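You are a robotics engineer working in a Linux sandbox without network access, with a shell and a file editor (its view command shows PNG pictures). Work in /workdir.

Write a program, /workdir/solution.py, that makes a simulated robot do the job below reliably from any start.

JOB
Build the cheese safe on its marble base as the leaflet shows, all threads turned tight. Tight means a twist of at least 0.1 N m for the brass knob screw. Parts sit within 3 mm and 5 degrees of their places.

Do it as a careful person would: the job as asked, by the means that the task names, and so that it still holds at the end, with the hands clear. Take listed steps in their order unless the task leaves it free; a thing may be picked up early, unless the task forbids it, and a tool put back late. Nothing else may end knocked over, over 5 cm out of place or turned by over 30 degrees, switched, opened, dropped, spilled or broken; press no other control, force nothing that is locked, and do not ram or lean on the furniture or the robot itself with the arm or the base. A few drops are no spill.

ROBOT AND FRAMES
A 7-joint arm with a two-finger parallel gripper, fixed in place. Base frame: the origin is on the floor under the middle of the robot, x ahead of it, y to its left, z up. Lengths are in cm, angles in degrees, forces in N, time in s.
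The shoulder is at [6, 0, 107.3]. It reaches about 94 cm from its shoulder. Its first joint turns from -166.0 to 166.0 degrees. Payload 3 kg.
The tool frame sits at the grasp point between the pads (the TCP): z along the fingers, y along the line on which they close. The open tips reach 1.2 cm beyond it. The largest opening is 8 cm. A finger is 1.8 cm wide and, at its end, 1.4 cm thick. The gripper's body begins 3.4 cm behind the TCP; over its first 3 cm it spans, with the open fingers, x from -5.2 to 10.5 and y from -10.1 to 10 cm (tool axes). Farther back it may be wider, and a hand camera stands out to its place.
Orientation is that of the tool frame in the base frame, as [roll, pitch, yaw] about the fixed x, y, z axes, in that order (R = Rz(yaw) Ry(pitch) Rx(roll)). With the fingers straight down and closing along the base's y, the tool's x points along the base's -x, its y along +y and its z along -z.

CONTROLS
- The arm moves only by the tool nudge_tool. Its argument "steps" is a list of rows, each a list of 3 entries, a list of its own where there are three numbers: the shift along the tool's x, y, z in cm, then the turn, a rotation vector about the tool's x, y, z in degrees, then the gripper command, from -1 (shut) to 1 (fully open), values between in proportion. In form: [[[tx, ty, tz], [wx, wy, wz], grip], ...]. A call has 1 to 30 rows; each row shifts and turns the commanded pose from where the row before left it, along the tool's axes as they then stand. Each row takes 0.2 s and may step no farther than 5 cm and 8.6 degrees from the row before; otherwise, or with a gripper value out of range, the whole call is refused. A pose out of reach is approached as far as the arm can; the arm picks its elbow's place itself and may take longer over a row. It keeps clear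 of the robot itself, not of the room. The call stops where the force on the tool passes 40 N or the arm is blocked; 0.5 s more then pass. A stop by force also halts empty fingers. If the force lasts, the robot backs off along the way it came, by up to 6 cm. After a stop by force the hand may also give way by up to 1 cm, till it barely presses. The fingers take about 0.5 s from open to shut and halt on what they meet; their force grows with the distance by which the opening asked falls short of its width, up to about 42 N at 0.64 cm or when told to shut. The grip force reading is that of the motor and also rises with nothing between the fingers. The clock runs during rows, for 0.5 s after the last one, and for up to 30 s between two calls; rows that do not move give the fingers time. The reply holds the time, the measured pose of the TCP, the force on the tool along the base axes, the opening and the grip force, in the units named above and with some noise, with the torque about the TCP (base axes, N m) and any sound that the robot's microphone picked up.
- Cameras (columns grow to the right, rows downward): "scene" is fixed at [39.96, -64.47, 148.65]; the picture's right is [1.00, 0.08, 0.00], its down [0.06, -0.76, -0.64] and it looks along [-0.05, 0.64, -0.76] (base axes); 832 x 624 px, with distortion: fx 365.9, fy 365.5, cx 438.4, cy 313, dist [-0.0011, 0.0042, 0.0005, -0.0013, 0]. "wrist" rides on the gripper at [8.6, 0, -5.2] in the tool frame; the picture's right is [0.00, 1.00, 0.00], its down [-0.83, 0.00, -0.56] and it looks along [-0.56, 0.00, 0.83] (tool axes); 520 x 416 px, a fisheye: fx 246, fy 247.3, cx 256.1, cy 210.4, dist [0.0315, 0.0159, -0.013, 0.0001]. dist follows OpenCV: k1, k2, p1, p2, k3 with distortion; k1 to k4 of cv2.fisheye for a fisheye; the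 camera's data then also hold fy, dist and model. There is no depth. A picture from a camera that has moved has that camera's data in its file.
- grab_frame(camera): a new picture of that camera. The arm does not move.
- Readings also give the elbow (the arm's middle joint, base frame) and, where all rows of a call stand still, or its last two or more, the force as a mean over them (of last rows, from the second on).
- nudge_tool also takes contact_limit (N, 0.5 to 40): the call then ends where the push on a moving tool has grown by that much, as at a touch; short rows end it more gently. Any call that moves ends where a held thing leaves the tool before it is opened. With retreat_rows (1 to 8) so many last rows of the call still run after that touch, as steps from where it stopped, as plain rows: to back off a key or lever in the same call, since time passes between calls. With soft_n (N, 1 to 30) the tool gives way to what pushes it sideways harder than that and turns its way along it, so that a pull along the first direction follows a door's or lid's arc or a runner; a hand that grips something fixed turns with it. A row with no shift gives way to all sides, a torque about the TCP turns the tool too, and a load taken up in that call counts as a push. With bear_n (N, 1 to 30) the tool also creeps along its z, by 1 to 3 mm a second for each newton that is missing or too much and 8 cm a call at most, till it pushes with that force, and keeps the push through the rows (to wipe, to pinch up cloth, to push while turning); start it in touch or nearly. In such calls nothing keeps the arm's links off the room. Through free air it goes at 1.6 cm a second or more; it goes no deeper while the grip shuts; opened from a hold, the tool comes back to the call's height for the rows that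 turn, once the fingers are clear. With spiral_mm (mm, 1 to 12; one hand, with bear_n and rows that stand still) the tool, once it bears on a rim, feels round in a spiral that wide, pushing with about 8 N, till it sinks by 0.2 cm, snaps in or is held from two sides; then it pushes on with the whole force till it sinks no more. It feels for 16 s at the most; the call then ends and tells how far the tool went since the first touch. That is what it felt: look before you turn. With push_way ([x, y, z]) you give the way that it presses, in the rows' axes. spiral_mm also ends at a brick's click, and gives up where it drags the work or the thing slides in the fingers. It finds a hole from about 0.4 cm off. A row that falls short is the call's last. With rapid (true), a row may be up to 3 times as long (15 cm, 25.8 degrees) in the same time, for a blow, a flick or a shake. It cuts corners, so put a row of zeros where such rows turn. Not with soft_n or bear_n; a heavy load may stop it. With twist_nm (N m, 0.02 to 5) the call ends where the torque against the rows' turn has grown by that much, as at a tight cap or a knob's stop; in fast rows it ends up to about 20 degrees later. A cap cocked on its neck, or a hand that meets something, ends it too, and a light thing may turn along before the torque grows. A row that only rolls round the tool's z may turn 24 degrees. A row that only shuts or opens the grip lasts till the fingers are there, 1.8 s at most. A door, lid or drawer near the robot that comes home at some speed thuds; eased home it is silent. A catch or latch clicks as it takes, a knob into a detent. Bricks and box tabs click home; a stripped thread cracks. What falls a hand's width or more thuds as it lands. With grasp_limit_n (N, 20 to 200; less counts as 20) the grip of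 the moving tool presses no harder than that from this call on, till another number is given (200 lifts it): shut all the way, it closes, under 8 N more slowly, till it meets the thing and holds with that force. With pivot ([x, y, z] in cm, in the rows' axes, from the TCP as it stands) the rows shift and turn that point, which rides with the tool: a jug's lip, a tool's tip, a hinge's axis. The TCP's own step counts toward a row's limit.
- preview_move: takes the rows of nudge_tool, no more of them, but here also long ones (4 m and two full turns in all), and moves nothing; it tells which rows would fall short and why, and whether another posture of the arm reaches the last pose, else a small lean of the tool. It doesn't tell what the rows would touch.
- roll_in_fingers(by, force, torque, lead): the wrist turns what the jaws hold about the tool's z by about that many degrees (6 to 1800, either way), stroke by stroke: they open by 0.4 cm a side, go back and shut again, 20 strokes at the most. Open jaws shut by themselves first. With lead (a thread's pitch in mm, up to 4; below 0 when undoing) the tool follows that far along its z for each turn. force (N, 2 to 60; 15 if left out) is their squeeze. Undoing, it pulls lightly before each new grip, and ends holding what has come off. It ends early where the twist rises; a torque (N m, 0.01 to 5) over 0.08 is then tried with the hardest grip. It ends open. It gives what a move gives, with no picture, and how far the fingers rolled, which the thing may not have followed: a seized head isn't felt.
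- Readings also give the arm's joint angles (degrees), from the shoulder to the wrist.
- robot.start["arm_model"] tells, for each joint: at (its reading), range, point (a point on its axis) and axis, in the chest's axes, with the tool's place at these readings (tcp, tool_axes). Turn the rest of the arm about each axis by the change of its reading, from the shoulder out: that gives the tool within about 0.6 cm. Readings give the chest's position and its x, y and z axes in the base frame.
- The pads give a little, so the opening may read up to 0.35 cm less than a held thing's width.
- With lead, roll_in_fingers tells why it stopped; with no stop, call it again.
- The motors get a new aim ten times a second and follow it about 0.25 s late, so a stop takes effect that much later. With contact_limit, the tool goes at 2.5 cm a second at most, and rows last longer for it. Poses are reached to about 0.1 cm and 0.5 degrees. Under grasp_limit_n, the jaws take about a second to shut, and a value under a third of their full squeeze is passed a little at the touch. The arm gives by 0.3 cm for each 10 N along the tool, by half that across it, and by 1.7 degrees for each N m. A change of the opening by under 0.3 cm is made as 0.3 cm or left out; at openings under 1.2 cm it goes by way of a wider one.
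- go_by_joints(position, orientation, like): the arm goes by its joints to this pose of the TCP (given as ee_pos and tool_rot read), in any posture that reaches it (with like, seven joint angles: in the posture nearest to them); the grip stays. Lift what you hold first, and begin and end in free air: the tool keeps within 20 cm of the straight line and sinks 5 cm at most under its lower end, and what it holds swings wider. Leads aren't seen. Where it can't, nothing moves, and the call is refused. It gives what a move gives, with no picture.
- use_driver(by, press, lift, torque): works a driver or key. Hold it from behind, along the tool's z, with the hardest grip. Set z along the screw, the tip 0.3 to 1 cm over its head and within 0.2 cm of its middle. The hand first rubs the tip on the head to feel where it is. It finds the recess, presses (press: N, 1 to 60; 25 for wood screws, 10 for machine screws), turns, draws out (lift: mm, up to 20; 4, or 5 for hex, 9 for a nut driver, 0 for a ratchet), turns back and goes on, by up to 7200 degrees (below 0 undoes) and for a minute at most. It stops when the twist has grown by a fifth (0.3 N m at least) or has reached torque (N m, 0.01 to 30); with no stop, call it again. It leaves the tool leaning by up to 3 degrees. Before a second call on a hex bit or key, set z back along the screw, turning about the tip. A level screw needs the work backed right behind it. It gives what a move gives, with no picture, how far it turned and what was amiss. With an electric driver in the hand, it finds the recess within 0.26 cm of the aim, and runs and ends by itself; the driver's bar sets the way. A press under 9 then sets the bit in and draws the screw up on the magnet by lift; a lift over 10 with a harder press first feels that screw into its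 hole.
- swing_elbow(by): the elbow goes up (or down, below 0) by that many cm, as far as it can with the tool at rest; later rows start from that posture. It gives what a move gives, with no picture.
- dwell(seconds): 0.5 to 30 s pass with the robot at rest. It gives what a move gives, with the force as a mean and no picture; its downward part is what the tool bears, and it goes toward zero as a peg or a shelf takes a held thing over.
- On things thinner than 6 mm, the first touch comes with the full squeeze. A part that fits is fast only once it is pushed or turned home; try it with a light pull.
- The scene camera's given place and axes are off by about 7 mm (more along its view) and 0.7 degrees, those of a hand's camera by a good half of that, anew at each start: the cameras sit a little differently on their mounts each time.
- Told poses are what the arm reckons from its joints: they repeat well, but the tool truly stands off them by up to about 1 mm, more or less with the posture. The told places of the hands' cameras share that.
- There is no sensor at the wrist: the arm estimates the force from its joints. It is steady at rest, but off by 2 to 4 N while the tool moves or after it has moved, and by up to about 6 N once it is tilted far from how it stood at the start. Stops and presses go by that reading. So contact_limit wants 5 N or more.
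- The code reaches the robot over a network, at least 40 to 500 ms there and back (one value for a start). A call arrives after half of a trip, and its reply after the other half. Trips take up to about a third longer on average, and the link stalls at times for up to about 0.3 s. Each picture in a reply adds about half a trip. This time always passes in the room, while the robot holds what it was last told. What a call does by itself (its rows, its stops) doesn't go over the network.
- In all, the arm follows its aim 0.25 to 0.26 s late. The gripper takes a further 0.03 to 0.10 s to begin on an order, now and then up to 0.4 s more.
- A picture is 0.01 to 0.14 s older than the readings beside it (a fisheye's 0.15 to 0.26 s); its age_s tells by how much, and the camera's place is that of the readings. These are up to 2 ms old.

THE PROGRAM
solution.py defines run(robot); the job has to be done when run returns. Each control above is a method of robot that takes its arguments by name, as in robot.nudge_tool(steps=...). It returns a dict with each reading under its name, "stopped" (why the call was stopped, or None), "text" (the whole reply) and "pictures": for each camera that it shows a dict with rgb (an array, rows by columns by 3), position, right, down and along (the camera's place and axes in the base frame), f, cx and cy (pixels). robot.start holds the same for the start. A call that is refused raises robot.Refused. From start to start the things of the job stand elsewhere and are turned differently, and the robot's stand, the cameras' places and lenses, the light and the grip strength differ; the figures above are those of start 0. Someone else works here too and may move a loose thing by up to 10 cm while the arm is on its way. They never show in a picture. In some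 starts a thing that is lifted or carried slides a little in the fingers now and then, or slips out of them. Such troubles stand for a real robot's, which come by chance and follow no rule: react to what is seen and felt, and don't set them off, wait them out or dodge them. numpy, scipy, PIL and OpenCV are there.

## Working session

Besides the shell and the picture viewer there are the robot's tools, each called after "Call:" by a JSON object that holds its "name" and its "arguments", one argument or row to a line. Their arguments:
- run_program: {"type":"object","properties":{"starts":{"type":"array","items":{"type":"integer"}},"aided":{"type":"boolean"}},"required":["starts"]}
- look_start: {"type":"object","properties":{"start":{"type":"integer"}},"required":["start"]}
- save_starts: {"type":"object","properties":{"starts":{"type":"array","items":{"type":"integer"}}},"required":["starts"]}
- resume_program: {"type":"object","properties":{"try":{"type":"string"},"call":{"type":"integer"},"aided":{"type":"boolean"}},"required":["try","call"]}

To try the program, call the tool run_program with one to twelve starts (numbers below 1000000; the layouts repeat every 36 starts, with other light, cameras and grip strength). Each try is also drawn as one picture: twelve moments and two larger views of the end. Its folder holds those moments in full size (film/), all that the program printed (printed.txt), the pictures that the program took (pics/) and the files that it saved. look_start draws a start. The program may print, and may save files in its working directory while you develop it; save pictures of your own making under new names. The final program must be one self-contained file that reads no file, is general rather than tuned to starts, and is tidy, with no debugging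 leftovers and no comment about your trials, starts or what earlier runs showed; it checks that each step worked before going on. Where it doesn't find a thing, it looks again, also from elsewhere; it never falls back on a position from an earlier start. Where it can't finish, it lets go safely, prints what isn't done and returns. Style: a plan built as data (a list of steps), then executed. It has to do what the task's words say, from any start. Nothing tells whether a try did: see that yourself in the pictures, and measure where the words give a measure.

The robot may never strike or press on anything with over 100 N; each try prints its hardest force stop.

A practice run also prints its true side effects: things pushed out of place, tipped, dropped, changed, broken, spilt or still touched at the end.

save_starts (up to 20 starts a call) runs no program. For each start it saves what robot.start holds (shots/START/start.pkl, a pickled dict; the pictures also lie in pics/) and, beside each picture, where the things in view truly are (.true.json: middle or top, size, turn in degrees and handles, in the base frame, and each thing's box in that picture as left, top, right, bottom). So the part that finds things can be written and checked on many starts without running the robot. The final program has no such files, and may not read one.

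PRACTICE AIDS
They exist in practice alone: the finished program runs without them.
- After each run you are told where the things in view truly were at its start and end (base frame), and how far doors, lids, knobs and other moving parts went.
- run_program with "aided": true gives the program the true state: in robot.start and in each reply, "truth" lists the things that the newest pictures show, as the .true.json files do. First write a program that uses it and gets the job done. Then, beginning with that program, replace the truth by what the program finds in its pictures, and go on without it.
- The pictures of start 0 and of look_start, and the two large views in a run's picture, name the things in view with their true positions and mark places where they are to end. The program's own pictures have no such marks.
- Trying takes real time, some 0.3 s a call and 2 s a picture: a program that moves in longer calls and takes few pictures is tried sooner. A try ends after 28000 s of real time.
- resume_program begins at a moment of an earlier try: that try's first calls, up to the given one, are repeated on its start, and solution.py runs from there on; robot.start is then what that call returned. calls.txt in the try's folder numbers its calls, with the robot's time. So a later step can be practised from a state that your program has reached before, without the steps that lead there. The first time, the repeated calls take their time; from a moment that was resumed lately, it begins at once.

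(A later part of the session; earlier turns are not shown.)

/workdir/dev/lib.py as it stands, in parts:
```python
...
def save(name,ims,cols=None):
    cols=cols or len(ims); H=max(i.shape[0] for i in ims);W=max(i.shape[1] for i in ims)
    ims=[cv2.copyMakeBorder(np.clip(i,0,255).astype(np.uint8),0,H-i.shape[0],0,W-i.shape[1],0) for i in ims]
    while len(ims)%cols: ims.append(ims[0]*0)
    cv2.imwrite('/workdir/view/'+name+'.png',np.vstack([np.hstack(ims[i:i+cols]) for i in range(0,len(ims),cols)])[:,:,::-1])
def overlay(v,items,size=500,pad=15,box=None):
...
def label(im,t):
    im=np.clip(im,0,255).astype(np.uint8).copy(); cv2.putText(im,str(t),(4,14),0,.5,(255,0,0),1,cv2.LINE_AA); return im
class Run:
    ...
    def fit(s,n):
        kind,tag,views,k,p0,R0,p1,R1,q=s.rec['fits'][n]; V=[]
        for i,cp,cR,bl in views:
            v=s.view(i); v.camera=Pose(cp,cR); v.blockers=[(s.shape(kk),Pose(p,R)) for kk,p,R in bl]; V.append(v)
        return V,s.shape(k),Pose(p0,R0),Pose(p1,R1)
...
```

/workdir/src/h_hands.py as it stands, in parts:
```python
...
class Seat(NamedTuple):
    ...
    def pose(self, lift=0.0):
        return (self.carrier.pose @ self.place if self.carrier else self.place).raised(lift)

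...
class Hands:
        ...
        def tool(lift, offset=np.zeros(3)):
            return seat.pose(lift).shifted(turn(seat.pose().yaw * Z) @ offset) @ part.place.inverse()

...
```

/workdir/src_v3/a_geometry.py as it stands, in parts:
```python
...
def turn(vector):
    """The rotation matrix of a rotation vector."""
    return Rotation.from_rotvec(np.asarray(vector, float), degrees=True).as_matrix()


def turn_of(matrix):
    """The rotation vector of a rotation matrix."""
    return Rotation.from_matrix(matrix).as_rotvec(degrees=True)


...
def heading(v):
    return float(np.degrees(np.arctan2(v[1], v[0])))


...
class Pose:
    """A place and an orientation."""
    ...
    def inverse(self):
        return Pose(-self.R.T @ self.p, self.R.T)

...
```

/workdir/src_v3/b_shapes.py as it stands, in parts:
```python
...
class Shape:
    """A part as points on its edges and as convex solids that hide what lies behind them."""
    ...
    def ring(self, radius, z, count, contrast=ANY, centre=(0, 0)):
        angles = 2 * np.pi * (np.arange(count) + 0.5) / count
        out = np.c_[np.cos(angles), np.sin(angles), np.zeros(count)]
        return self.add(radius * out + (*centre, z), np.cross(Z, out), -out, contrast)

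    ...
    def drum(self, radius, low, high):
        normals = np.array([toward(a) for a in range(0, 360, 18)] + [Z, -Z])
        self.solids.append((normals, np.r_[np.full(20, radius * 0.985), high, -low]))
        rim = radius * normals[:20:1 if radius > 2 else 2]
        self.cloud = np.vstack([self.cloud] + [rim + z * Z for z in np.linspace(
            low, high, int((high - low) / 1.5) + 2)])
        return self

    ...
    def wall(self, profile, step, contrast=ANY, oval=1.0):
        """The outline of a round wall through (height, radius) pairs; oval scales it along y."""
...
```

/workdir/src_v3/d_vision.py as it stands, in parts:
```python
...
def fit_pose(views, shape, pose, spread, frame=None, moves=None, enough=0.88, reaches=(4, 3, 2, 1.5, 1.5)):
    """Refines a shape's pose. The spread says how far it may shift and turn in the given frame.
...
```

```bash
cd /workdir; grep -h "fit sleeve.*held\|held.*sleeve" runs/06[1-9]*/trace.txt | cut -c1-150 | head -70; grep -h "down sleeve\|down shelf" runs/06[1-9]*/trace.txt | cut -c1-100 | awk '{print $3,$4,$(NF-1),$NF}' | sort | uniq -c | sort -k1nr | head -40
```

```text
   fit 17 held sleeve [20] q0.90 n60 [-0.01 -0.01  0.04 -0.16  0.46 -0.  ] | [62.07 -5.48 93.15] 25.25 T [0.09 0.03 0.  ] -13 tilt 0
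   fit 18 held sleeve [21] q0.90 n60 [-0.02  0.    0.01 -0.04  0.12 -0.  ] | [62.05 -5.43 90.66] 25.28 T [0.05 0.06 0.01] -13 tilt 0
   fit 19 held sleeve [20] q0.90 n61 [-0.01 -0.01  0.02 -0.14  0.08 -0.  ] | [47.27 49.99 93.2 ] -10.99 T [ 0.07  0.09 -0.05] -82 tilt 0
   fit 20 held sleeve [21] q0.89 n61 [-0.01 -0.01  0.   -0.09  0.07 -0.  ] | [47.24 49.99 90.65] -11.5 T [ 0.05 -0.   -0.  ] -82 tilt 0
   fit 20 held sleeve [20] q0.85 n61 [ 0.04  0.03 -0.02  0.06 -0.13  0.  ] | [48.31 55.65 93.1 ] 10.85 T [-0.1   0.05 -0.05] -139 tilt 0
   fit 21 held sleeve [21] q0.75 n61 [-0.    0.02 -0.02 -0.1   0.08 -0.  ] | [48.29 55.62 90.56] 10.82 T [-0.02  0.02 -0.19] -139 tilt 0
   fit 21 held sleeve [20] q0.90 n62 [ 0.    0.06  0.05 -0.38  0.13 -0.  ] | [48.51 50.22 93.18] 16.08 T [ 0.01  0.13 -0.07] 25 tilt 0
   fit 22 held sleeve [21] q0.92 n62 [-0.03 -0.03  0.02 -0.08 -0.01 -0.  ] | [48.42 50.17 90.66] 16.1 T [-0.07  0.06  0.01] 25 tilt 1
   fit 19 held sleeve [20] q0.89 n61 [-0.04 -0.03  0.1  -0.52  0.28 -0.  ] | [48.78 55.89 93.24] 15.45 T [-0.01  0.01 -0.11] -160 tilt 0
   fit 20 held sleeve [21] q0.87 n61 [-0.01 -0.    0.01  0.21 -0.01  0.  ] | [48.78 55.88 90.59] 15.45 T [-0.03 -0.03 -0.06] -160 tilt 1
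   fit 21 held sleeve [22] q0.75 n69 [-0.03  0.01  0.01 -0.08  0.05  0.  ] | [52.47 55.83 93.15] -78.28 T [0.08 0.04 0.  ] 144 tilt 0
   fit 22 held sleeve [23] q0.81 n68 [ 0.    0.01  0.    0.06 -0.    0.  ] | [52.33 55.83 90.7 ] -78.29 T [ 0.04  0.03 -0.05] 144 tilt 0
   fit 17 held sleeve [20] q0.90 n62 [ 0.02  0.01  0.   -0.08  0.3   0.  ] | [47.01 33.46 93.12] -159.82 T [ 0.03 -0.02 -0.13] -127 tilt 1
   fit 18 held sleeve [21] q0.87 n62 [-0.    0.   -0.    0.03  0.07  0.  ] | [47.04 33.45 90.59] -160.32 T [ 0.04 -0.04 -0.06] -127 tilt 0
   fit 22 held sleeve [20] q0.79 n62 [ 0.04  0.01  0.02 -0.42  0.14  0.  ] | [55.08 62.23 93.16] 21.75 T [ 0.08 -0.06  0.01] 146 tilt 0
   fit 23 held sleeve [21] q0.71 n62 [-0.   -0.01 -0.01 -0.26  0.09  0.  ] | [55.05 62.14 90.7 ] 21.74 T [ 0.05 -0.04  0.05] 146 tilt 0
   fit 17 held sleeve [20] q0.90 n62 [ 0.   -0.    0.02 -0.29 -0.04  0.  ] | [46.06 51.26 93.2 ] 12.91 T [-0.03  0.07 -0.05] 39 tilt 0
   fit 18 held sleeve [21] q0.95 n62 [-0.01 -0.01  0.01  0.01 -0.02 -0.  ] | [45.97 51.22 90.66] 12.93 T [-0.02  0.02  0.01] 39 tilt 0
   fit 19 held sleeve [20] q0.90 n62 [-0.01  0.03  0.01 -0.15  0.15 -0.  ] | [46.71 45.55 93.22] 9.91 T [-0.08  0.06 -0.03] 106 tilt 0
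   fit 20 held sleeve [21] q0.87 n62 [-0.01 -0.01  0.   -0.06  0.06 -0.  ] | [46.7  45.48 90.64] 9.89 T [ 0.02  0.08 -0.01] 106 tilt 0
   fit 18 held sleeve [20] q0.90 n61 [-0.07 -0.09  0.1  -3.06  2.1   0.  ] | [39.53 39.5  93.32] -164.78 T [-0.01  0.01 -0.04] -29 tilt 1
   fit 19 held sleeve [21] q0.89 n61 [ 0.02  0.04 -0.    0.32 -0.19  0.  ] | [39.64 39.64 90.7 ] -164.77 T [ 0.02  0.03 -0.05] -29 tilt 4
   fit 21 held sleeve [22] q0.84 n61 [-0.07 -0.08 -0.01 -1.73  1.3  -0.  ] | [39.51 39.5  90.76] -164.78 T [0.05 0.07 0.01] -28 tilt 2
   fit 23 held sleeve [23] q0.77 n61 [ 0.01  0.02 -0.    0.34 -0.1  -0.  ] | [39.54 39.54 90.76] -165.15 T [ 0.03  0.03 -0.09] -27 tilt 4
   fit 25 held sleeve [24] q0.82 n61 [-0.01 -0.    0.    0.17 -0.02 -0.  ] | [39.54 39.39 90.74] -165.16 T [ 0.03  0.07 -0.01] -27 tilt 5
   fit 27 held sleeve [25] q0.87 n61 [ 0.01  0.01  0.01  0.3  -0.16 -0.  ] | [39.59 39.59 90.76] -165.21 T [ 0.08 -0.01 -0.09] -27 tilt 4
   fit 29 held sleeve [26] q0.85 n61 [-0.01 -0.02  0.01  0.15 -0.1  -0.  ] | [39.42 39.5  90.75] -165.24 T [ 0.01 -0.01 -0.  ] -26 tilt 4
   fit 31 held sleeve [27] q0.85 n61 [-0.   -0.01  0.01  0.11 -0.09 -0.  ] | [39.59 39.42 90.87] -164.72 T [0.08 0.03 0.02] -27 tilt 3
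   fit 33 held sleeve [28] q0.77 n61 [-0.01 -0.01  0.01  0.16 -0.06  0.  ] | [39.48 39.3  90.75] -165.17 T [-0.04 -0.01  0.  ] -26 tilt 4
   fit 35 held sleeve [29] q0.85 n61 [ 0.    0.01 -0.   -0.    0.01  0.  ] | [39.59 39.62 90.71] -165.17 T [-0.    0.02  0.06] -26 tilt 3
   fit 37 held sleeve [30] q0.85 n61 [ 0.   -0.    0.    0.05 -0.03  0.  ] | [39.51 39.61 90.67] -165.17 T [-0.    0.01  0.02] -26 tilt 3
   fit 39 held sleeve [31] q0.79 n61 [ 0.01  0.01  0.    0.01 -0.   -0.  ] | [39.72 39.55 90.72] -164.7 T [ 0.02  0.03 -0.03] -27 tilt 3
   fit 41 held sleeve [32] q0.82 n61 [ 0.01  0.01 -0.   -0.01  0.03  0.  ] | [39.74 39.36 90.65] -165.19 T [ 0.03 -0.05 -0.  ] -26 tilt 3
   fit 43 held sleeve [33] q0.84 n61 [-0.01 -0.01  0.    0.   -0.01  0.  ] | [39.55 39.67 90.66] -165.2 T [ 0.05 -0.02  0.01] -26 tilt 3
   fit 45 held sleeve [34] q0.82 n61 [-0.01 -0.01  0.   -0.15  0.11 -0.  ] | [39.54 39.52 90.74] -165.21 T [ 0.03  0.04 -0.01] -26 tilt 3
   fit 48 held sleeve [35] q0.82 n61 [ 0.   -0.    0.    0.03 -0.03  0.  ] | [39.65 39.56 93.14] -165.21 T [ 0.05 -0.05 -0.01] -26 tilt 3
   fit 49 held sleeve [36] q0.82 n61 [ 0.01  0.02 -0.01 -0.02  0.04  0.  ] | [39.65 39.62 90.68] -165.21 T [0.05 0.02 0.03] -26 tilt 3
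   fit 51 held sleeve [37] q0.84 n61 [-0.02 -0.02  0.   -0.07  0.07  0.  ] | [39.59 39.54 90.65] -165.21 T [-0.01 -0.06  0.  ] -26 tilt 3
   fit 53 held sleeve [38] q0.79 n61 [-0.01 -0.01  0.   -0.11  0.08  0.  ] | [39.55 39.56 90.69] -165.21 T [-0.04 -0.04 -0.06] -26 tilt 3
   fit 55 held sleeve [39] q0.87 n61 [ 0.    0.    0.    0.04 -0.    0.  ] | [39.56 39.32 90.76] -165.11 T [-0.06  0.02  0.01] -26 tilt 3
   fit 57 held sleeve [40] q0.79 n61 [-0.   -0.01 -0.   -0.05  0.04  0.  ] | [39.56 39.58 90.75] -165.14 T [ 0.05 -0.    0.  ] -26 tilt 3
   fit 59 held sleeve [41] q0.85 n61 [ 0.   -0.01  0.   -0.05  0.02  0.  ] | [39.47 39.56 90.78] -165.13 T [-0.03 -0.05  0.03] -26 tilt 3
   fit 61 held sleeve [42] q0.87 n61 [ 0.01  0.01 -0.   -0.06  0.04  0.  ] | [39.64 39.5  90.73] -165.13 T [ 0.03 -0.   -0.02] -26 tilt 3
   fit 63 held sleeve [43] q0.82 n61 [-0.01 -0.01  0.    0.07 -0.03 -0.  ] | [39.49 39.42 90.73] -165.18 T [-0.03  0.01 -0.02] -26 tilt 3
   fit 65 held sleeve [44] q0.84 n61 [ 0.01  0.01 -0.   -0.06  0.02  0.  ] | [39.7  39.61 90.69] -165.18 T [0.01 0.01 0.04] -26 tilt 3
   fit 67 held sleeve [45] q0.85 n61 [-0.01 -0.01  0.    0.04 -0.01 -0.  ] | [39.44 39.73 90.7 ] -164.71 T [ 0.03  0.04 -0.06] -26 tilt 3
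   fit 69 held sleeve [46] q0.84 n61 [ 0.    0.01  0.    0.03  0.   -0.  ] | [39.68 39.46 90.71] -165.12 T [-0.02  0.04 -0.04] -26 tilt 3
   fit 71 held sleeve [47] q0.80 n61 [-0.04 -0.06  0.03 -0.12  0.04  0.  ] | [39.51 39.17 90.66] -165.01 T [ 0.01 -0.04 -0.  ] -26 tilt 3
   fit 73 held sleeve [48] q0.76 n62 [ 0.    0.02  0.04  2.17 -1.44  0.  ] | [39.63 39.81 90.75] -164.19 T [-0.02 -0.07  0.07] -25 tilt 3
   fit 24 held sleeve [38] q0.90 n61 [ 0.02  0.    0.01 -0.42  0.13  0.  ] | [53.3  43.99 93.12] 16.64 T [ 0.    0.01 -0.03] 168 tilt 1
   fit 25 held sleeve [39] q0.95 n61 [-0.    0.    0.   -0.07  0.07 -0.  ] | [53.3  43.95 90.65] 16.62 T [ 0.   -0.05 -0.1 ] 168 tilt 0
   fit 19 held sleeve [20] q0.75 n61 [ 0.01  0.01  0.05 -0.28  0.16 -0.  ] | [49.44 35.84 93.23] -78.6 T [ 0.05  0.05 -0.02] 32 tilt 0
   fit 20 held sleeve [21] q0.85 n61 [-0.02 -0.02  0.01  0.07  0.02 -0.  ] | [49.37 35.84 90.67] -79.06 T [-0.02  0.02 -0.08] 32 tilt 1
   fit 22 held sleeve [20] q0.85 n61 [ 0.02  0.02  0.01 -0.15  0.37  0.  ] | [42.65 42.73 93.2 ] 8.8 T [-0.03  0.05 -0.05] 106 tilt 0
   fit 23 held sleeve [21] q0.84 n61 [-0.01  0.    0.    0.05  0.09  0.  ] | [42.68 42.76 90.67] 8.79 T [-0.02  0.05  0.02] 106 tilt 0
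   fit 20 held sleeve [20] q0.81 n63 [ 0.    0.03 -0.03 -0.15  0.11 -0.  ] | [44.42 50.39 93.07] 9.08 T [-0.07  0.01 -0.08] 69 tilt 0
   fit 21 held sleeve [21] q0.73 n63 [ 0.    0.01 -0.01 -0.14  0.14 -0.  ] | [44.43 50.36 90.65] 9.08 T [-0.07  0.07 -0.1 ] 69 tilt 0
   fit 20 held sleeve [20] q0.82 n60 [-0.    0.02  0.   -0.29  0.24 -0.  ] | [52.23 50.82 93.17] 11.13 T [ 0.03  0.03 -0.08] -65 tilt 0
   fit 21 held sleeve [21] q0.82 n60 [-0.01 -0.01  0.   -0.09  0.12  0.  ] | [52.19 50.81 90.66] 11.14 T [-0.01  0.02 -0.09] -65 tilt 0
   fit 21 held sleeve [20] q0.96 n70 [-0.06 -0.05 -1.51  0.02  0.09  0.  ] | [40.23 54.43 91.59] 51.66 T [-0.06  0.04  0.04] -33 tilt 0
   fit 22 held sleeve [21] q0.94 n70 [-0.    0.   -0.   -0.03  0.07  0.  ] | [40.31 54.45 90.62] 51.66 T [-0.08  0.06 -0.03] -33 tilt 0
   fit 19 held sleeve [20] q0.84 n62 [-0.01  0.02 -0.02 -0.09  0.25 -0.  ] | [47.6  46.51 93.15] 17.34 T [ 0.01  0.02 -0.  ] -180 tilt 0
   fit 20 held sleeve [21] q0.85 n61 [ 0.    0.   -0.   -0.07  0.1  -0.  ] | [47.6  46.48 90.63] 17.36 T [ 0.02 -0.01 -0.02] -180 tilt 0
   fit 17 held sleeve [20] q0.90 n60 [ 0.03  0.02 -0.01 -0.27  0.11  0.  ] | [46.9  45.38 93.24] 15.16 T [ 0.11 -0.01 -0.01] 74 tilt 0
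   fit 18 held sleeve [21] q0.90 n61 [-0.   -0.01 -0.01 -0.19  0.14  0.  ] | [46.86 45.4  90.77] 15.16 T [ 0.07 -0.    0.02] 74 tilt 0
   fit 21 held sleeve [20] q0.92 n61 [ 0.02  0.01  0.02 -0.26  0.16  0.  ] | [49.67 42.52 93.12] -5.84 T [ 0.07  0.03 -0.03] -178 tilt 0
   fit 22 held sleeve [21] q0.95 n61 [ 0.01  0.   -0.   -0.04  0.01 -0.  ] | [49.61 42.57 90.6 ] -5.82 T [ 0.01  0.08 -0.05] -178 tilt 0
   fit 25 held sleeve [38] q0.90 n60 [ 0.    0.02 -0.04 -0.02  0.3  -0.  ] | [54.63 49.44 93.13] 15.04 T [-0.07  0.03 -0.12] 142 tilt 0
   fit 26 held sleeve [39] q0.85 n60 [-0.   -0.   -0.01 -0.2   0.2   0.  ] | [54.62 49.38 90.66] 15.04 T [-0.07 -0.02 -0.19] 142 tilt 0
   fit 17 held sleeve [20] q0.97 n60 [ 0.02  0.03  0.04 -0.48  0.1   0.  ] | [42.01 55.73 93.19] 13.51 T [ 0.02  0.06 -0.06] -59 tilt 0
      5 [0. 0. 8.0 -0.01
      3 [0. 0. 5.0 -0.05
      3 [0. 0. 5.0 -0.07
      3 [0. 0. 5.0 -0.08
      3 [0. 0. 5.0 -0.11
      3 [0. 0. 5.1 -0.06
      3 [0. 0. 5.1 -0.08
      2 [0. 0. 5.0 -0.04
      2 [0. 0. 5.0 -0.09
      2 [0. 0. 5.0 -0.1
      2 [0. 0. 5.0 -0.13
      2 [0. 0. 5.1 -0.05
      2 [0. 0. 5.1 -0.12
      2 [0. 0. 7.9 -0.07
      2 [0. 0. 7.9 -0.08
      2 [0. 0. 8.0 -0.08
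      2 [0. 0. 8.0 -0.09
      2 [0. 0. 8.1 0.06
      1 [ 0. 4.9 -0.05
      1 [ 0. 8.0 3.43
      1 [ 0.13 8.1 2.81
      1 [ 0.26 8.2 -0.14
      1 [-0.08 0.18 8.1 2.82
      1 [-0.1 0. 8.1 3.2
      1 [0. 0. 4.8 -0.01
      1 [0. 0. 4.9 -0.1
      1 [0. 0. 5.0 -0.06
      1 [0. 0. 5.0 0.02
      1 [0. 0. 5.1 -0.02
      1 [0. 0. 5.1 -0.03
      1 [0. 0. 5.1 -0.04
      1 [0. 0. 5.1 -0.1
      1 [0. 0. 5.1 -0.11
      1 [0. 0. 6.4 -0.02
      1 [0. 0. 6.4 -0.17
      1 [0. 0. 7.7 0.08
      1 [0. 0. 7.9 -0.03
      1 [0. 0. 7.9 -0.05
      1 [0. 0. 7.9 -0.09
      1 [0. 0. 8.0 -0.02
```

```bash
cd /workdir; grep -l "held sleeve \[48\]" runs/06*/trace.txt; cat dev/drops.py | head -70; grep -n "def overlay" -A22 dev/lib.py; sed -n 120,213p src/d_vision.py
```

```text
runs/063_start42/trace.txt
exec(open('/workdir/dev/lib.py').read())
NAMES={'marble base':'base','beech spacer sleeve':'sleeve','round cheese shelf':'shelf','grooved post':'post','gauze panel':'panel','green safe roof':'roof','white china knob':'knob','brass knob screw':'screw','post holder':'stand','panel holder':'rack','screwdriver holder':'block','cross screwdriver':'driver'}
def cases(run):
    R=Run(run); st=R.rec['steps']; out={}
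    for i,s in enumerate(st):
        if not s['name'].startswith('look'): continue
        k=s['name'][5:]; end=st[i+1]['call'] if i+1<len(st) else 1e9
        idx=[j for j,v in enumerate(R.rec['views']) if s['call']<v['call']<=end]
        loose=[t for t in s['things'] if t[0]==k and t[2] is None]
        if not idx or not loose or k not in R.rec['portrait']: continue
        held=[Pose(*t[1]) for t in s['things'] if t[0]==k and t[2] not in(None,-1)]
        T=[t for j in idx for t in R.rec['views'][j]['truth'] if NAMES.get(t['name'])==k]
        if k in('post','panel'):
            car=[Pose(*s['things'][t[2]][1])@Pose(*t[1]) for t in s['things'] if t[0]==k and t[2] is not None]
            T=[t for t in T if min(norm(np.array(t['centre'][:2])-c.p[:2]) for c in car)>1.5 or t['tilt']>20 and k=='post']
        out[k]=dict(step=s,idx=idx,truth=T[0] if T else None,fell=Pose(*loose[0][1]),portrait=R.rec['portrait'][k])
    return R,out
RUNS=[d.split('/')[-1] for d in sorted(glob.glob('/workdir/runs/027*'))]
def crop(R,c,half=None,size=260):
    p=np.array(c['truth']['centre']); V=[R.view(j) for j in c['idx']]
    v=max(V,key=lambda v:v.shows(p[None])[0]*100-norm(v.camera.p-p)); uv=v.project(p); w=2*half*246/norm(v.camera.p-p)
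    return overlay(v,[],size,box=(uv[0]-w/2,uv[1]-w/2,w))
11:def overlay(v,items,size=500,pad=15,box=None):
12-    S=[v.sight(s,p) for s,p in items]; uv=np.vstack([s[1] for s in S]+[np.zeros((0,2))])
13-    if box is None:
14-        if len(uv)==0: box=(0,0,520)
15-        else:
16-            lo,hi=uv.min(0)-pad,uv.max(0)+pad; w=(hi-lo).max(); c=(lo+hi)/2; box=(c[0]-w/2,c[1]-w/2,w)
17-    k=size/box[2]; M=np.array([[k,0,-box[0]*k],[0,k,-box[1]*k]])
18-    im=np.clip(cv2.warpAffine(v.image,M,(size,size),flags=cv2.INTER_CUBIC),0,255).astype(np.uint8).copy()
19-    for _,u,n,c in S:
20-        if len(u)==0: continue
21-        d,st=v.match(u,n,c,1.5)
22-        for p,dd,s in zip(u,d,st):
23-            q=(M@np.r_[p,1]*16).astype(int); cv2.circle(im,tuple(int(a) for a in q),22,(0,255,255) if abs(dd)<.8 and s>2.5 else (255,0,0),-1,cv2.LINE_AA,4)
24-    return im
25-def rect(v,pose,half,res,step=None):
26-    g=np.arange(-half,half+1e-9,res); P=pose(g[None,:,None]*X-g[:,None,None]*Y)
27-    im=np.clip(v.sample(v.project(P),v.image),0,255).astype(np.uint8).copy(); n=len(g)
28-    if step:
29-        for a in np.arange(-np.floor(half/step)*step,half,step):
30-            i=int(round((a+half)/res)); ov=im.copy(); cv2.line(ov,(i,0),(i,n),(255,0,0),1); cv2.line(ov,(0,i),(n,i),(255,0,0),1); w=.25 if abs(a)>1e-6 else .6; im=cv2.addWeighted(im,1-w,ov,w,0)
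31-    return im
32-np.set_printoptions(suppress=True,precision=3,linewidth=150)
33-def S(p,s=1,sy=None): return Pose(p,np.diag([s,s if sy is None else sy,1]))
        self.pose = None

    def support(self, chance=0.45):
        """How many more points agree than chance would give."""
        return (self.quality - chance) * self.count


def fit_edges(sightings, spread, reaches, start=None):
    """Fits parameters x, whose prior is zero with the given spread, to the edges in the pictures.

    Each sighting is (view, shape, place); place(x) gives the shape's pose and the camera's.
    """
    spread = np.array(spread, float)
    free = np.flatnonzero(spread > 0)
    x = np.zeros(len(spread)) if start is None else np.array(start, float)
    errors = strengths = np.zeros(0)
    for reach in reaches:
        found = []
        for view, shape, place in sightings:
            pose, view.camera = place(x)
            points, uv, normals, contrasts = view.sight(shape, pose)
            if len(points):
                offsets, strength = view.match(uv, normals, contrasts, reach)
                found.append((view, place, points, normals, (uv * normals).sum(1) + offsets, strength))
        if not found:
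            return Fit(x, np.zeros(0), np.zeros(0))

        def residuals(x):
            parts = []
            for view, place, points, normals, aims, _ in found:
                pose, camera = place(x)
                parts.append((view.project(pose(points), camera) * normals).sum(1) - aims)
            return np.concatenate(parts)

        strengths = np.concatenate([entry[-1] for entry in found])
        errors = residuals(x)
        slopes = np.array([residuals(x + 1e-3 * np.eye(len(x))[i]) - errors for i in free]).T / 1e-3
        trust = strengths ** 2 / (strengths ** 2 + 36)
        prior, step = spread[free] ** -2, np.zeros(len(free))
        for scale in np.geomspace(reach, max(0.35, reach / 5), 6):
            weights = trust / (1 + ((errors + slopes @ step) / scale) ** 2) ** 2
            step = -np.linalg.solve(slopes.T @ (slopes * weights[:, None]) + np.diag(prior),
                                    slopes.T @ (weights * errors) + prior * x[free])
        x[free] += step
        errors = errors + slopes @ step
    return Fit(x, errors, strengths)


def grid(**axes):
    """All combinations of shifts (x, y, z) and turns (rx, ry, rz), each given as (extent, step)."""
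    ticks = [np.arange(-extent, extent + step / 2, step) for extent, step in
             (axes.get(name, (0, 1)) for name in ("x", "y", "z", "rx", "ry", "rz"))]
    return np.stack(np.meshgrid(*ticks), -1).reshape(-1, 6)


def edge_scorer(views, shape, pose, frame):
    """A function that tells how well a shape's edges show after each of some moves of a frame."""
    within, sights = frame.inverse() @ pose, []
    for view in views:
        points, _, normals, contrasts = view.sight(shape, pose)
        pick = np.random.default_rng(0).permutation(len(points))[:200 // len(views)]
        if len(pick):
            sights.append((view, within(points[pick]), normals[pick], contrasts[pick]))

    def scores(moves, width=1.5):
        turns, total = turn(moves[:, 3:]).transpose(0, 2, 1), np.zeros(len(moves))
        for view, points, normals, contrasts in sights:
            uv = view.project(frame(points @ turns + moves[:, None, :3]))
            strength = edge_strength(view.sample(uv + width * normals) - view.sample(uv - width * normals), contrasts)
            total += (strength ** 2 / (strength ** 2 + 15 ** 2)).sum(1)
        return total

    return scores


def sweep(views, shape, pose, frame, moves):
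    """The poses that the moves of a frame give a shape, those whose edges show best first."""
    scorer = edge_scorer(views, shape, pose, frame)
    scores = np.concatenate([scorer(batch) for batch in np.array_split(moves, len(moves) // 1000 + 1)])
    while scores.max() > 0:
        best = moves[scores.argmax()]
        yield frame.varied(best) @ frame.inverse() @ pose
        scores[(np.abs(moves - best) <= 0.21 * np.ptp(moves, axis=0)).all(1)] = 0


def climb(views, shape, pose, frame, size):
    """Breeds moves of a frame, of about the given size, toward the pose at which a shape's edges show best."""
    scorer, rng, best = edge_scorer(views, shape, pose, frame), np.random.default_rng(0), np.zeros((30, 6))
    for scale in np.geomspace(1, 0.12, 7):
        moves = np.vstack([best, np.tile(best, (19, 1)) + scale * np.array(size) * rng.normal(size=(570, 6))])
        best = moves[np.argsort(-scorer(moves, 1.5 + 1.5 * scale), kind="stable")[:30]]
    return frame.varied(best[0]) @ frame.inverse() @ pose
```

```bash
cd /workdir; grep -n "sleeve" runs/063_start42/trace.txt | grep -v "held sleeve \[[2-4]" | cut -c1-170 | head -30; grep -n "TROUBLE\|trouble" runs/063_start42/trace.txt | cut -c1-150|head; sed -n 1,10p dev/lib.py | cut -c1-220; grep -n "class Run" -A16 dev/lib.py | cut -c1-200; grep -n "def dbg_fit" -A12 dev/dbg.py | cut -c1-220; grep -n "sleeve" src/c_parts.py
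```

```text
70:   fit 14  sleeve [6, 5, 7, 4] q0.87 n355 [0.13 0.14 0.   0.   0.   0.  ] | [61.63 34.89 74.04] 0.0 T [-0.07 -0.01 -0.01] -30 tilt 0
71:find sleeve [(1.69, array([61.63, 34.89, 74.04]))]
72:STEP slide the sleeve over the rod call 41 cpu 37
73:grasp sleeve yaw -140.0 tilt 10.0 (1.0, 10.0, 0.0) [0.  0.  3.3] to base 0.0
77:   fit 15  sleeve [18] q0.97 n89 [-0.03 -0.04  0.    0.    0.    0.  ] | [61.6  34.85 74.04] 0.0 T [-0.1  -0.05 -0.01] -30 tilt 0
80:   fit 16  sleeve [19] q0.93 n89 [ 0.01 -0.04  0.02  0.    0.    0.  ] | [61.61 34.81 74.06] 0.0 T [-0.09 -0.09  0.01] -30 tilt 0
85:width sleeve 2.31
99:down sleeve [0. 0. 0.] 8.1 2.44
107:down sleeve [0. 0. 0.] 8.0 3.79
115:down sleeve [0.  0.1 0. ] 8.0 3.86
123:down sleeve [ 0.  -0.1  0. ] 8.0 3.43
131:down sleeve [0.1 0.  0. ] 8.1 3.7
139:down sleeve [-0.1  0.   0. ] 8.1 3.2
147:down sleeve [0.1 0.1 0. ] 8.1 3.36
154:stuck sleeve [-0.1 -0.1  0. ] [-0.02 -0.05 -0.13]
161:stuck sleeve [ 0.1 -0.1  0. ] [ 0.05 -0.06 -0.15]
168:stuck sleeve [-0.1  0.1  0. ] [-0.04 -0.01 -0.1 ]
175:stuck sleeve [0.  0.2 0. ] [-0.03  0.17 -0.13]
182:stuck sleeve [ 0.  -0.2  0. ] [ 0.03 -0.09 -0.14]
190:down sleeve [0.2 0.  0. ] 8.1 2.81
197:stuck sleeve [-0.2  0.   0. ] [-0.05 -0.02 -0.1 ]
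199:TROUBLE slide the sleeve over the rod the sleeve does not go in
202:SNAP slide the sleeve over the rod#3 call 121
214:stuck sleeve [0. 0. 0.] [-0.02 -0.03 -0.15]
222:down sleeve [0. 0. 0.] 8.1 2.56
230:down sleeve [0.05 0.13 0.  ] 8.1 3.27
237:stuck sleeve [-0.05 -0.13  0.  ] [-0.01 -0.08 -0.16]
245:down sleeve [ 0.13 -0.05  0.  ] 8.1 2.81
252:stuck sleeve [-0.13  0.05  0.  ] [-0.02  0.05 -0.17]
260:down sleeve [0.18 0.08 0.  ] 8.1 3.3
199:TROUBLE slide the sleeve over the rod the sleeve does not go in
import glob,pickle,sys
dbg=dbg_guess=dbg_truth=dbg_fit=dbg_reply=dbg_step=lambda *a:None
import os
for _f in sorted(glob.glob('/workdir/'+os.environ.get('SRC','src')+'/*.py')): exec(compile(open(_f).read(),_f,'exec'))
def tool_of(o): return Pose(o['ee_pos'],Rotation.from_euler('xyz',o['tool_rot'],degrees=True).as_matrix())
def save(name,ims,cols=None):
    cols=cols or len(ims); H=max(i.shape[0] for i in ims);W=max(i.shape[1] for i in ims)
    ims=[cv2.copyMakeBorder(np.clip(i,0,255).astype(np.uint8),0,H-i.shape[0],0,W-i.shape[1],0) for i in ims]
    while len(ims)%cols: ims.append(ims[0]*0)
    cv2.imwrite('/workdir/view/'+name+'.png',np.vstack([np.hstack(ims[i:i+cols]) for i in range(0,len(ims),cols)])[:,:,::-1])
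41:class Run:
42-    def __init__(s,name):
43-        s.dir=glob.glob(f'/workdir/runs/{name}')[0]; s.rec=pickle.load(open(s.dir+'/rec.pkl','rb')); s.pics=sorted(glob.glob(s.dir+'/pics/*_wrist.png'),key=lambda f:int(f.split('/')[-1].split('_')[
44-    def shape(s,k):
45-        sh=Shape(); r,sh.walls,sh.solids=s.rec['shapes'][k]; sh.rows=r.astype(float); return sh
46-    def view(s,i,mount=None):
47-        m=s.rec['views'][i]; im=cv2.imread(s.pics[len(s.pics)-len(s.rec['views'])+i])[:,:,::-1]
48-        v=View(dict(rgb=im,f=m['f'][0],fy=m['f'][1],cx=m['c'][0],cy=m['c'][1],dist=m['dist'][::-1][1:]),Pose(*m['tool']),m['width'],mount or Pose(*s.rec['steps'][-1]['mount'])); v.truth=m['truth'];
49-    def fit(s,n):
50-        kind,tag,views,k,p0,R0,p1,R1,q=s.rec['fits'][n]; V=[]
51-        for i,cp,cR,bl in views:
52-            v=s.view(i); v.camera=Pose(cp,cR); v.blockers=[(s.shape(kk),Pose(p,R)) for kk,p,R in bl]; V.append(v)
53-        return V,s.shape(k),Pose(p0,R0),Pose(p1,R1)
54-    def show(s,n,size=450,**k):
55-        V,sh,_,p=s.fit(n); return label(overlay(V[0],[(sh,p)],size,**k),f"{s.dir[14:]} fit{n} q{s.rec['fits'][n][-1]:.2f}")
56-class FakeArm:
57-    pose=aim=Pose([40,30,100],DOWN); width=opening=8.0
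16:def dbg_fit(kind,views,shape,pose,fit,tag=''):
17-    dbg('   fit',len(_REC['fits']),tag,kind,[v.index for v in views],'q%.2f'%fit.quality,'n%d'%fit.count,np.r_[fit.pose.p-pose.p,turn_of(fit.pose.R@pose.R.T)],'|',fit.pose.p,fit.pose.yaw,_truth(kind,fit.pose,views[-1]
18-    _REC['fits'].append((kind,tag,[(v.index,v.camera.p,v.camera.R,[(_key(s),p.p,p.R) for s,p in v.blockers]) for v in views],_key(shape),pose.p,pose.R,fit.pose.p,fit.pose.R,fit.quality))
19-def _key(s):
20-    k=hash((s.rows.round(2).tobytes(),len(s.solids),len(s.walls))); _REC['shapes'].setdefault(k,(s.rows.astype(np.float32),s.walls,s.solids)); return k
21-def _truth(kind,pose,v):
22-    T=[t for t in v.truth if _NAMES.get(t['name'])==kind]
23-    if not T: return ''
24-    mid=pose([0,0,SHAPES[kind].cloud[:,2].max()/2]); t=min(T,key=lambda t:norm(t['centre']-mid))
25-    return f"T {mid-t['centre']} {wrap(pose.yaw-t['yaw']):.0f} tilt {t['tilt']}"
26-def _state(b):
27-    P=lambda p:None if p is None else (p.p,p.R)
28-    return dict(call=_N[0],mount=P(b.arm.mount),told=P(b.arm.told_mount),opening=b.arm.opening,skew=b.arm.skew,table=(b.table_z,b.table_tint,P(b.table)),
13:SPINLESS, BEECH = ("sleeve", "shelf", "knob", "screw"), ("sleeve", "shelf", "post")
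26:def sleeve_shape():
139:SHAPES = {"leaflet": leaflet_shape(), "base": base_shape(), "sleeve": sleeve_shape(), "shelf": shelf_shape(),
```

```bash
cd /workdir; sed -n 14,40p src/c_parts.py; sed -n 132,147p src/c_parts.py; cat > /tmp/o.py <<'EOF'
exec(open('/workdir/dev/drops.py').read())
R=Run('063_start42'); ims=[]
for n in (18,19,21):
    V,sh,p0,p1=R.fit(n)
    box=(205,175,105)
    if n==18: ims.append(label(overlay(V[0],[(sh,p0)],500,box=(180,215,150)),'prior'))
    ims.append(label(overlay(V[0],[(sh,p1)],500,box=(180,215,150)),f'fit {n}'))
R=Run('063_start49')
n=[i for i,f in enumerate(R.rec['fits']) if f[0]=='sleeve' and f[1]=='held'][0]
V,sh,p0,p1=R.fit(n); ims.append(label(overlay(V[0],[(sh,p1)],500,box=(180,215,150)),f'good {n}'))
ims.append(overlay(V[0],[],500,box=(180,215,150)))
save('t',ims,3)
EOF
python3 /tmp/o.py
```

```text
CORNERS, PITS = rectangle(2 * SOCKET, 2 * SOCKET), rectangle(6, 6)
SLOTS = [(0, y) for y in (-6, -2, 2, 6)]


def base_shape():
    shape = Shape().outline(rectangle(18.38, 18.38), SLAB, 0.6, WHITE)
    for x, y in CORNERS:
        shape.outline(rectangle(2.26, 2.26, x, y), SLAB, 0.3, DARK)
    shape.wall([(SLAB + 2, 0.67), (ROD_TOP - 0.3, 0.67)], 0.5)
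    return shape.block((-9.2, -9.2, 0), (9.2, 9.2, SLAB)).drum(0.68, SLAB, ROD_TOP)


def sleeve_shape():
    shape = Shape().ring(0.74, SLEEVE_HIGH - 0.1, 24, DARK).ring(1.2, SLEEVE_HIGH, 24)
    shape.ring(0.74, 0, 24, DARK).ring(1.2, 0, 24).wall([(0, 1.2), (SLEEVE_HIGH, 1.2)], 0.3)
    return shape.drum(1.2, 0, SLEEVE_HIGH - 0.1)


def shelf_shape():
    shape = Shape().ring(5.4, 0.6, 60).ring(1.4, SHELF_HIGH, 24).ring(0.73, SHELF_HIGH, 20, DARK)
    return shape.drum(5.4, 0, 0.6).drum(1.4, 0.6, SHELF_HIGH)


def post_shape():
    """Its grooves face along x and y."""
    a, g, d = 1.1, 0.36, 0.5
    section = [(a, a), (g, a), (g, d), (-g, d), (-g, a), (-a, a), (-a, -a), (a, -a),
    up = turn(LEAFLET_SLOPE * X) @ Y
    shape = Shape().line(-21 * X, 21 * X, 1.0, up, WHITE)
    for x in (-21, 21):
        shape.line(x * X, x * X + 29.7 * up, 1.0, -np.sign(x) * X, WHITE)
    return shape.include(Shape().block((-21, 0, -0.2), (21, 29.7, 0)), Pose(R=turn(LEAFLET_SLOPE * X)))


SHAPES = {"leaflet": leaflet_shape(), "base": base_shape(), "sleeve": sleeve_shape(), "shelf": shelf_shape(),
          "post": post_shape(), "panel": panel_shape(), "roof": roof_shape(), "knob": knob_shape(),
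          "screw": screw_shape(), "stand": holder_shape(11, 11, 2.2),
          "rack": holder_shape(15, 16, 2.6), "block": holder_shape(6, 11, BLOCK_HIGH),
          "driver": driver_shape()}

TABLE = Shape().outline(rectangle(*2 * TABLE_HALF), 0, 1.5).block((*-TABLE_HALF - 0.2, -9), (*TABLE_HALF + 0.2, 0))
HELD_SHAPES = {**SHAPES, "screw": shank_shape(), "panel": panel_rim_shape()}
FALLEN_SHAPES = {**SHAPES, "screw": whole_screw_shape(), "panel": panel_frame_shape()}
```

View /workdir/view/t.png

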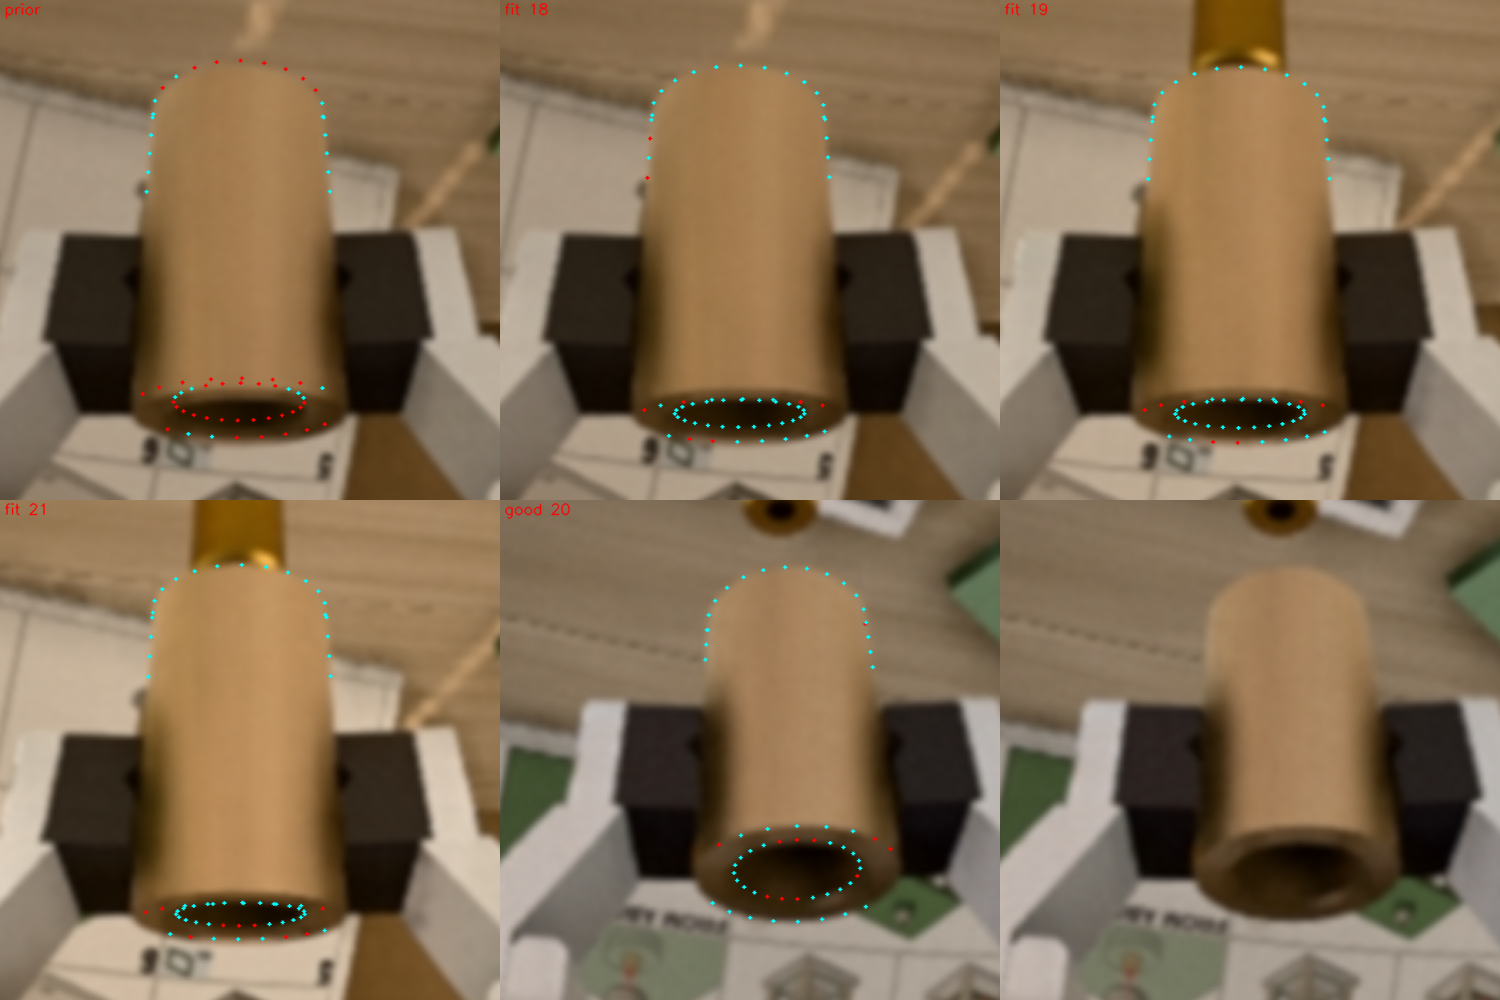

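```bash
cd /workdir; cat > /tmp/o.py <<'EOF'
exec(open('/workdir/dev/drops.py').read())
import os
held=Shape().ring(0.74, SLEEVE_HIGH - 0.1, 24, DARK).ring(0.74, 0, 24, DARK).ring(1.2, 0, 24).wall([(0, 1.2), (SLEEVE_HIGH, 1.2)], 0.3).drum(1.2, 0, SLEEVE_HIGH - 0.1)
for d in sorted(glob.glob('/workdir/runs/06[1-9]_start*')):
    if not os.path.exists(d+'/rec.pkl'): continue
    R=Run(d.split('/')[-1])
    ns=[i for i,f in enumerate(R.rec['fits']) if f[0]=='sleeve' and f[1]=='held']
    if not ns: continue
    V,sh,p0,p1=R.fit(ns[0]); v=V[0]
    g=p0.inverse()@v.tool
    level=Pose(v.tool.p, turn((heading(v.tool.R[:, 1]) - 90) * Z))
    def ry(f): return (level.R.T@turn_of(f.pose.R@p0.R.T))[1]
    def dp(f): return (level.R.T@(f.pose.p-p0.p))[[0,2]]
    moves=SLID_IN_FINGERS[SLID_IN_FINGERS[:, 2] > -2.4]
    free=fit_pose(V,sh,p0,ROUND_PLAY,level,moves)
    still=fit_pose(V,sh,p0,(0.3,0.1,0.1,0.5,0.2,0),level,moves[np.abs(moves[:,4])<0.1])
    h=fit_pose(V,held,p0,ROUND_PLAY,level,moves)
    print(d[-11:],'t%5.1f'%(np.degrees(np.arcsin(v.tool.R[2,0]))),'free q%.2f %5.1f'%(free.quality,ry(free)),dp(free).round(2),'| still q%.2f %5.1f'%(still.quality,ry(still)),dp(still).round(2),'| noring q%.2f %5.1f'%(h.quality,ry(h)),dp(h).round(2))
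EOF
python3 /tmp/o.py
```

```text
061_start36 t  0.0 free q0.90   0.4 [-0.01  0.04] | still q0.87   0.0 [-0.03  0.07] | noring q0.91   0.6 [-0.01  0.03]
061_start37 t -0.2 free q0.92   0.1 [-0.01  0.02] | still q0.89   0.0 [-0.02  0.03] | noring q0.95   0.4 [-0.01  0.01]
061_start39 t -0.0 free q0.85  -0.1 [ 0.05 -0.02] | still q0.87   0.0 [ 0.08 -0.05] | noring q1.00   1.2 [ 0.1  -0.09]
061_start40 t -0.2 free q0.90   0.4 [0.05 0.05] | still q0.84   0.0 [0.02 0.08] | noring q0.93   0.7 [0.05 0.04]
061_start43 t -0.3 free q0.89   0.6 [-0.05  0.11] | still q0.82   0.0 [-0.02  0.1 ] | noring q0.84   0.8 [0.02 0.07]
061_start47 t 44.6 free q0.75   0.0 [0.03 0.01] | still q0.75   0.0 [0.03 0.01] | noring q0.79  -8.0 [0.4  0.54]
061_start55 t 10.1 free q0.90   0.3 [0.02 0.  ] | still q0.87   0.0 [0.03 0.01] | noring q0.89   0.3 [0.02 0.01]
061_start65 t-15.3 free q0.79   0.4 [0.03 0.02] | still q0.79   0.0 [0.02 0.04] | noring q0.71   0.1 [0.04 0.02]
063_start38 t  0.1 free q0.90   0.2 [0.   0.02] | still q0.87   0.0 [-0.01  0.04] | noring q0.87   0.5 [-0.    0.02]
063_start41 t  0.4 free q0.90   0.2 [0.02 0.01] | still q0.89   0.0 [0.01 0.02] | noring q0.84   0.4 [0.02 0.01]
063_start42 t-10.2 free q0.90   3.7 [-0.12  0.1 ] | still q0.79   0.0 [-0.01  0.11] | noring q0.96   2.9 [-0.1   0.11]
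063_start44 t  0.1 free q0.90   0.4 [0.01 0.01] | still q0.89   0.0 [0.01 0.02] | noring q0.89   0.5 [0.01 0.01]
063_start45 t -9.7 free q0.75   0.3 [0.01 0.05] | still q0.75   0.0 [-0.01  0.07] | noring q0.62  -0.1 [0.05 0.  ]
063_start46 t  0.5 free q0.85   0.4 [0.03 0.01] | still q0.82   0.0 [0.02 0.03] | noring q0.87   0.5 [0.02 0.02]
063_start48 t  0.5 free q0.81   0.2 [ 0.03 -0.03] | still q0.81   0.0 [ 0.05 -0.04] | noring q0.83   0.2 [ 0.01 -0.  ]
063_start49 t -0.4 free q0.82   0.4 [0.01 0.  ] | still q0.80   0.0 [0.01 0.01] | noring q0.82   0.3 [0.01 0.01]
065_start50 t  0.4 free q0.96   0.0 [-0.07 -1.51] | still q0.96   0.0 [-0.06 -1.52] | noring q0.95  -0.1 [-0.07 -1.5 ]
065_start51 t  0.1 free q0.84   0.2 [ 0.01 -0.02] | still q0.84   0.0 [ 0.02 -0.01] | noring q0.96   1.1 [-0.01 -0.02]
065_start52 t  0.1 free q0.90   0.3 [ 0.04 -0.01] | still q0.88   0.0 [ 0.04 -0.  ] | noring q0.95   0.3 [0.03 0.  ]
065_start53 t -0.3 free q0.92   0.3 [0.02 0.02] | still q0.90   0.0 [0.02 0.03] | noring q0.96   0.3 [0.02 0.02]
065_start54 t -0.4 free q0.90   0.2 [ 0.01 -0.04] | still q0.90   0.0 [ 0.08 -0.07] | noring q0.91   0.1 [ 0.02 -0.01]
065_start56 t  0.4 free q0.97   0.5 [0.03 0.04] | still q0.90   0.0 [0.01 0.06] | noring q0.95   0.6 [0.03 0.04]
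065_start57 t  0.6 free q0.84   0.4 [ 0.01 -0.01] | still q0.79   0.0 [ 0.03 -0.01] | noring q0.86   0.4 [ 0.01 -0.  ]
065_start58 t -0.1 free q0.87   0.0 [ 0.04 -0.  ] | still q0.87   0.0 [ 0.04 -0.  ] | noring q0.93   0.3 [0.04 0.  ]
066_start50 t -0.4 free q0.81   0.2 [-0.01  0.03] | still q0.82   0.0 [-0.02  0.05] | noring q0.82   0.6 [-0.01  0.03]
066_start54 t -0.0 free q0.82   0.0 [ 0.03 -0.03] | still q0.82   0.0 [ 0.06 -0.06] | noring q0.77   0.2 [ 0.01 -0.  ]
066_start59 t-44.9 free q0.94  -0.1 [ 0.06 -0.01] | still q0.94  -0.0 [ 0.05 -0.01] | noring q0.89  -0.1 [ 0.09 -0.02]
066_start60 t 14.8 free q0.95  -0.0 [0. 0.] | still q0.95  -0.0 [0.   0.01] | noring q0.95  -0.1 [0.   0.01]
066_start61 t -0.2 free q0.88   0.2 [0.01 0.  ] | still q0.87   0.0 [0.01 0.01] | noring q0.93   0.5 [0.   0.01]
066_start62 t  0.2 free q0.85   0.3 [-0.03  0.02] | still q0.87   0.0 [-0.04  0.03] | noring q0.91   0.5 [-0.04  0.02]
066_start63 t  0.2 free q0.87   0.1 [0.02 0.03] | still q0.87   0.0 [-0.    0.05] | noring q0.91   0.5 [0.02 0.03]
066_start64 t -0.1 free q0.87   0.5 [-0.04  0.07] | still q0.85   0.0 [-0.07  0.1 ] | noring q0.98   1.8 [-0.1   0.09]
069_start63 t  0.2 free q0.92   0.3 [0.01 0.04] | still q0.93   0.0 [-0.01  0.05] | noring q0.91   0.6 [0.   0.03]
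069_start66 t -0.0 free q0.84   0.5 [0.02 0.05] | still q0.82   0.0 [-0.02  0.09] | noring q0.84   0.7 [0.02 0.05]
069_start67 t  0.1 free q0.79   0.3 [ 0.   -0.01] | still q0.79   0.0 [ 0.01 -0.01] | noring q0.76   0.3 [ 0. -0.]
069_start68 t  0.1 free q0.90   0.4 [0.02 0.  ] | still q0.90   0.0 [0.03 0.01] | noring q0.86   0.4 [0.02 0.01]
069_start69 t  0.2 free q0.82   0.4 [0.01 0.  ] | still q0.84   0.0 [0.02 0.01] | noring q0.89   0.4 [0.01 0.01]
069_start70 t  0.3 free q0.90   0.2 [0.02 0.01] | still q0.88   0.0 [0.01 0.02] | noring q0.88   0.4 [0.01 0.01]
069_start71 t -0.4 free q0.97   0.5 [-0.01  0.02] | still q0.89   0.0 [-0.02  0.04] | noring q0.93   0.6 [-0.02  0.02]
069_start72 t -0.4 free q0.92   0.2 [-0.02  0.02] | still q0.92   0.0 [-0.03  0.04] | noring q0.98   0.5 [-0.03  0.02]
```

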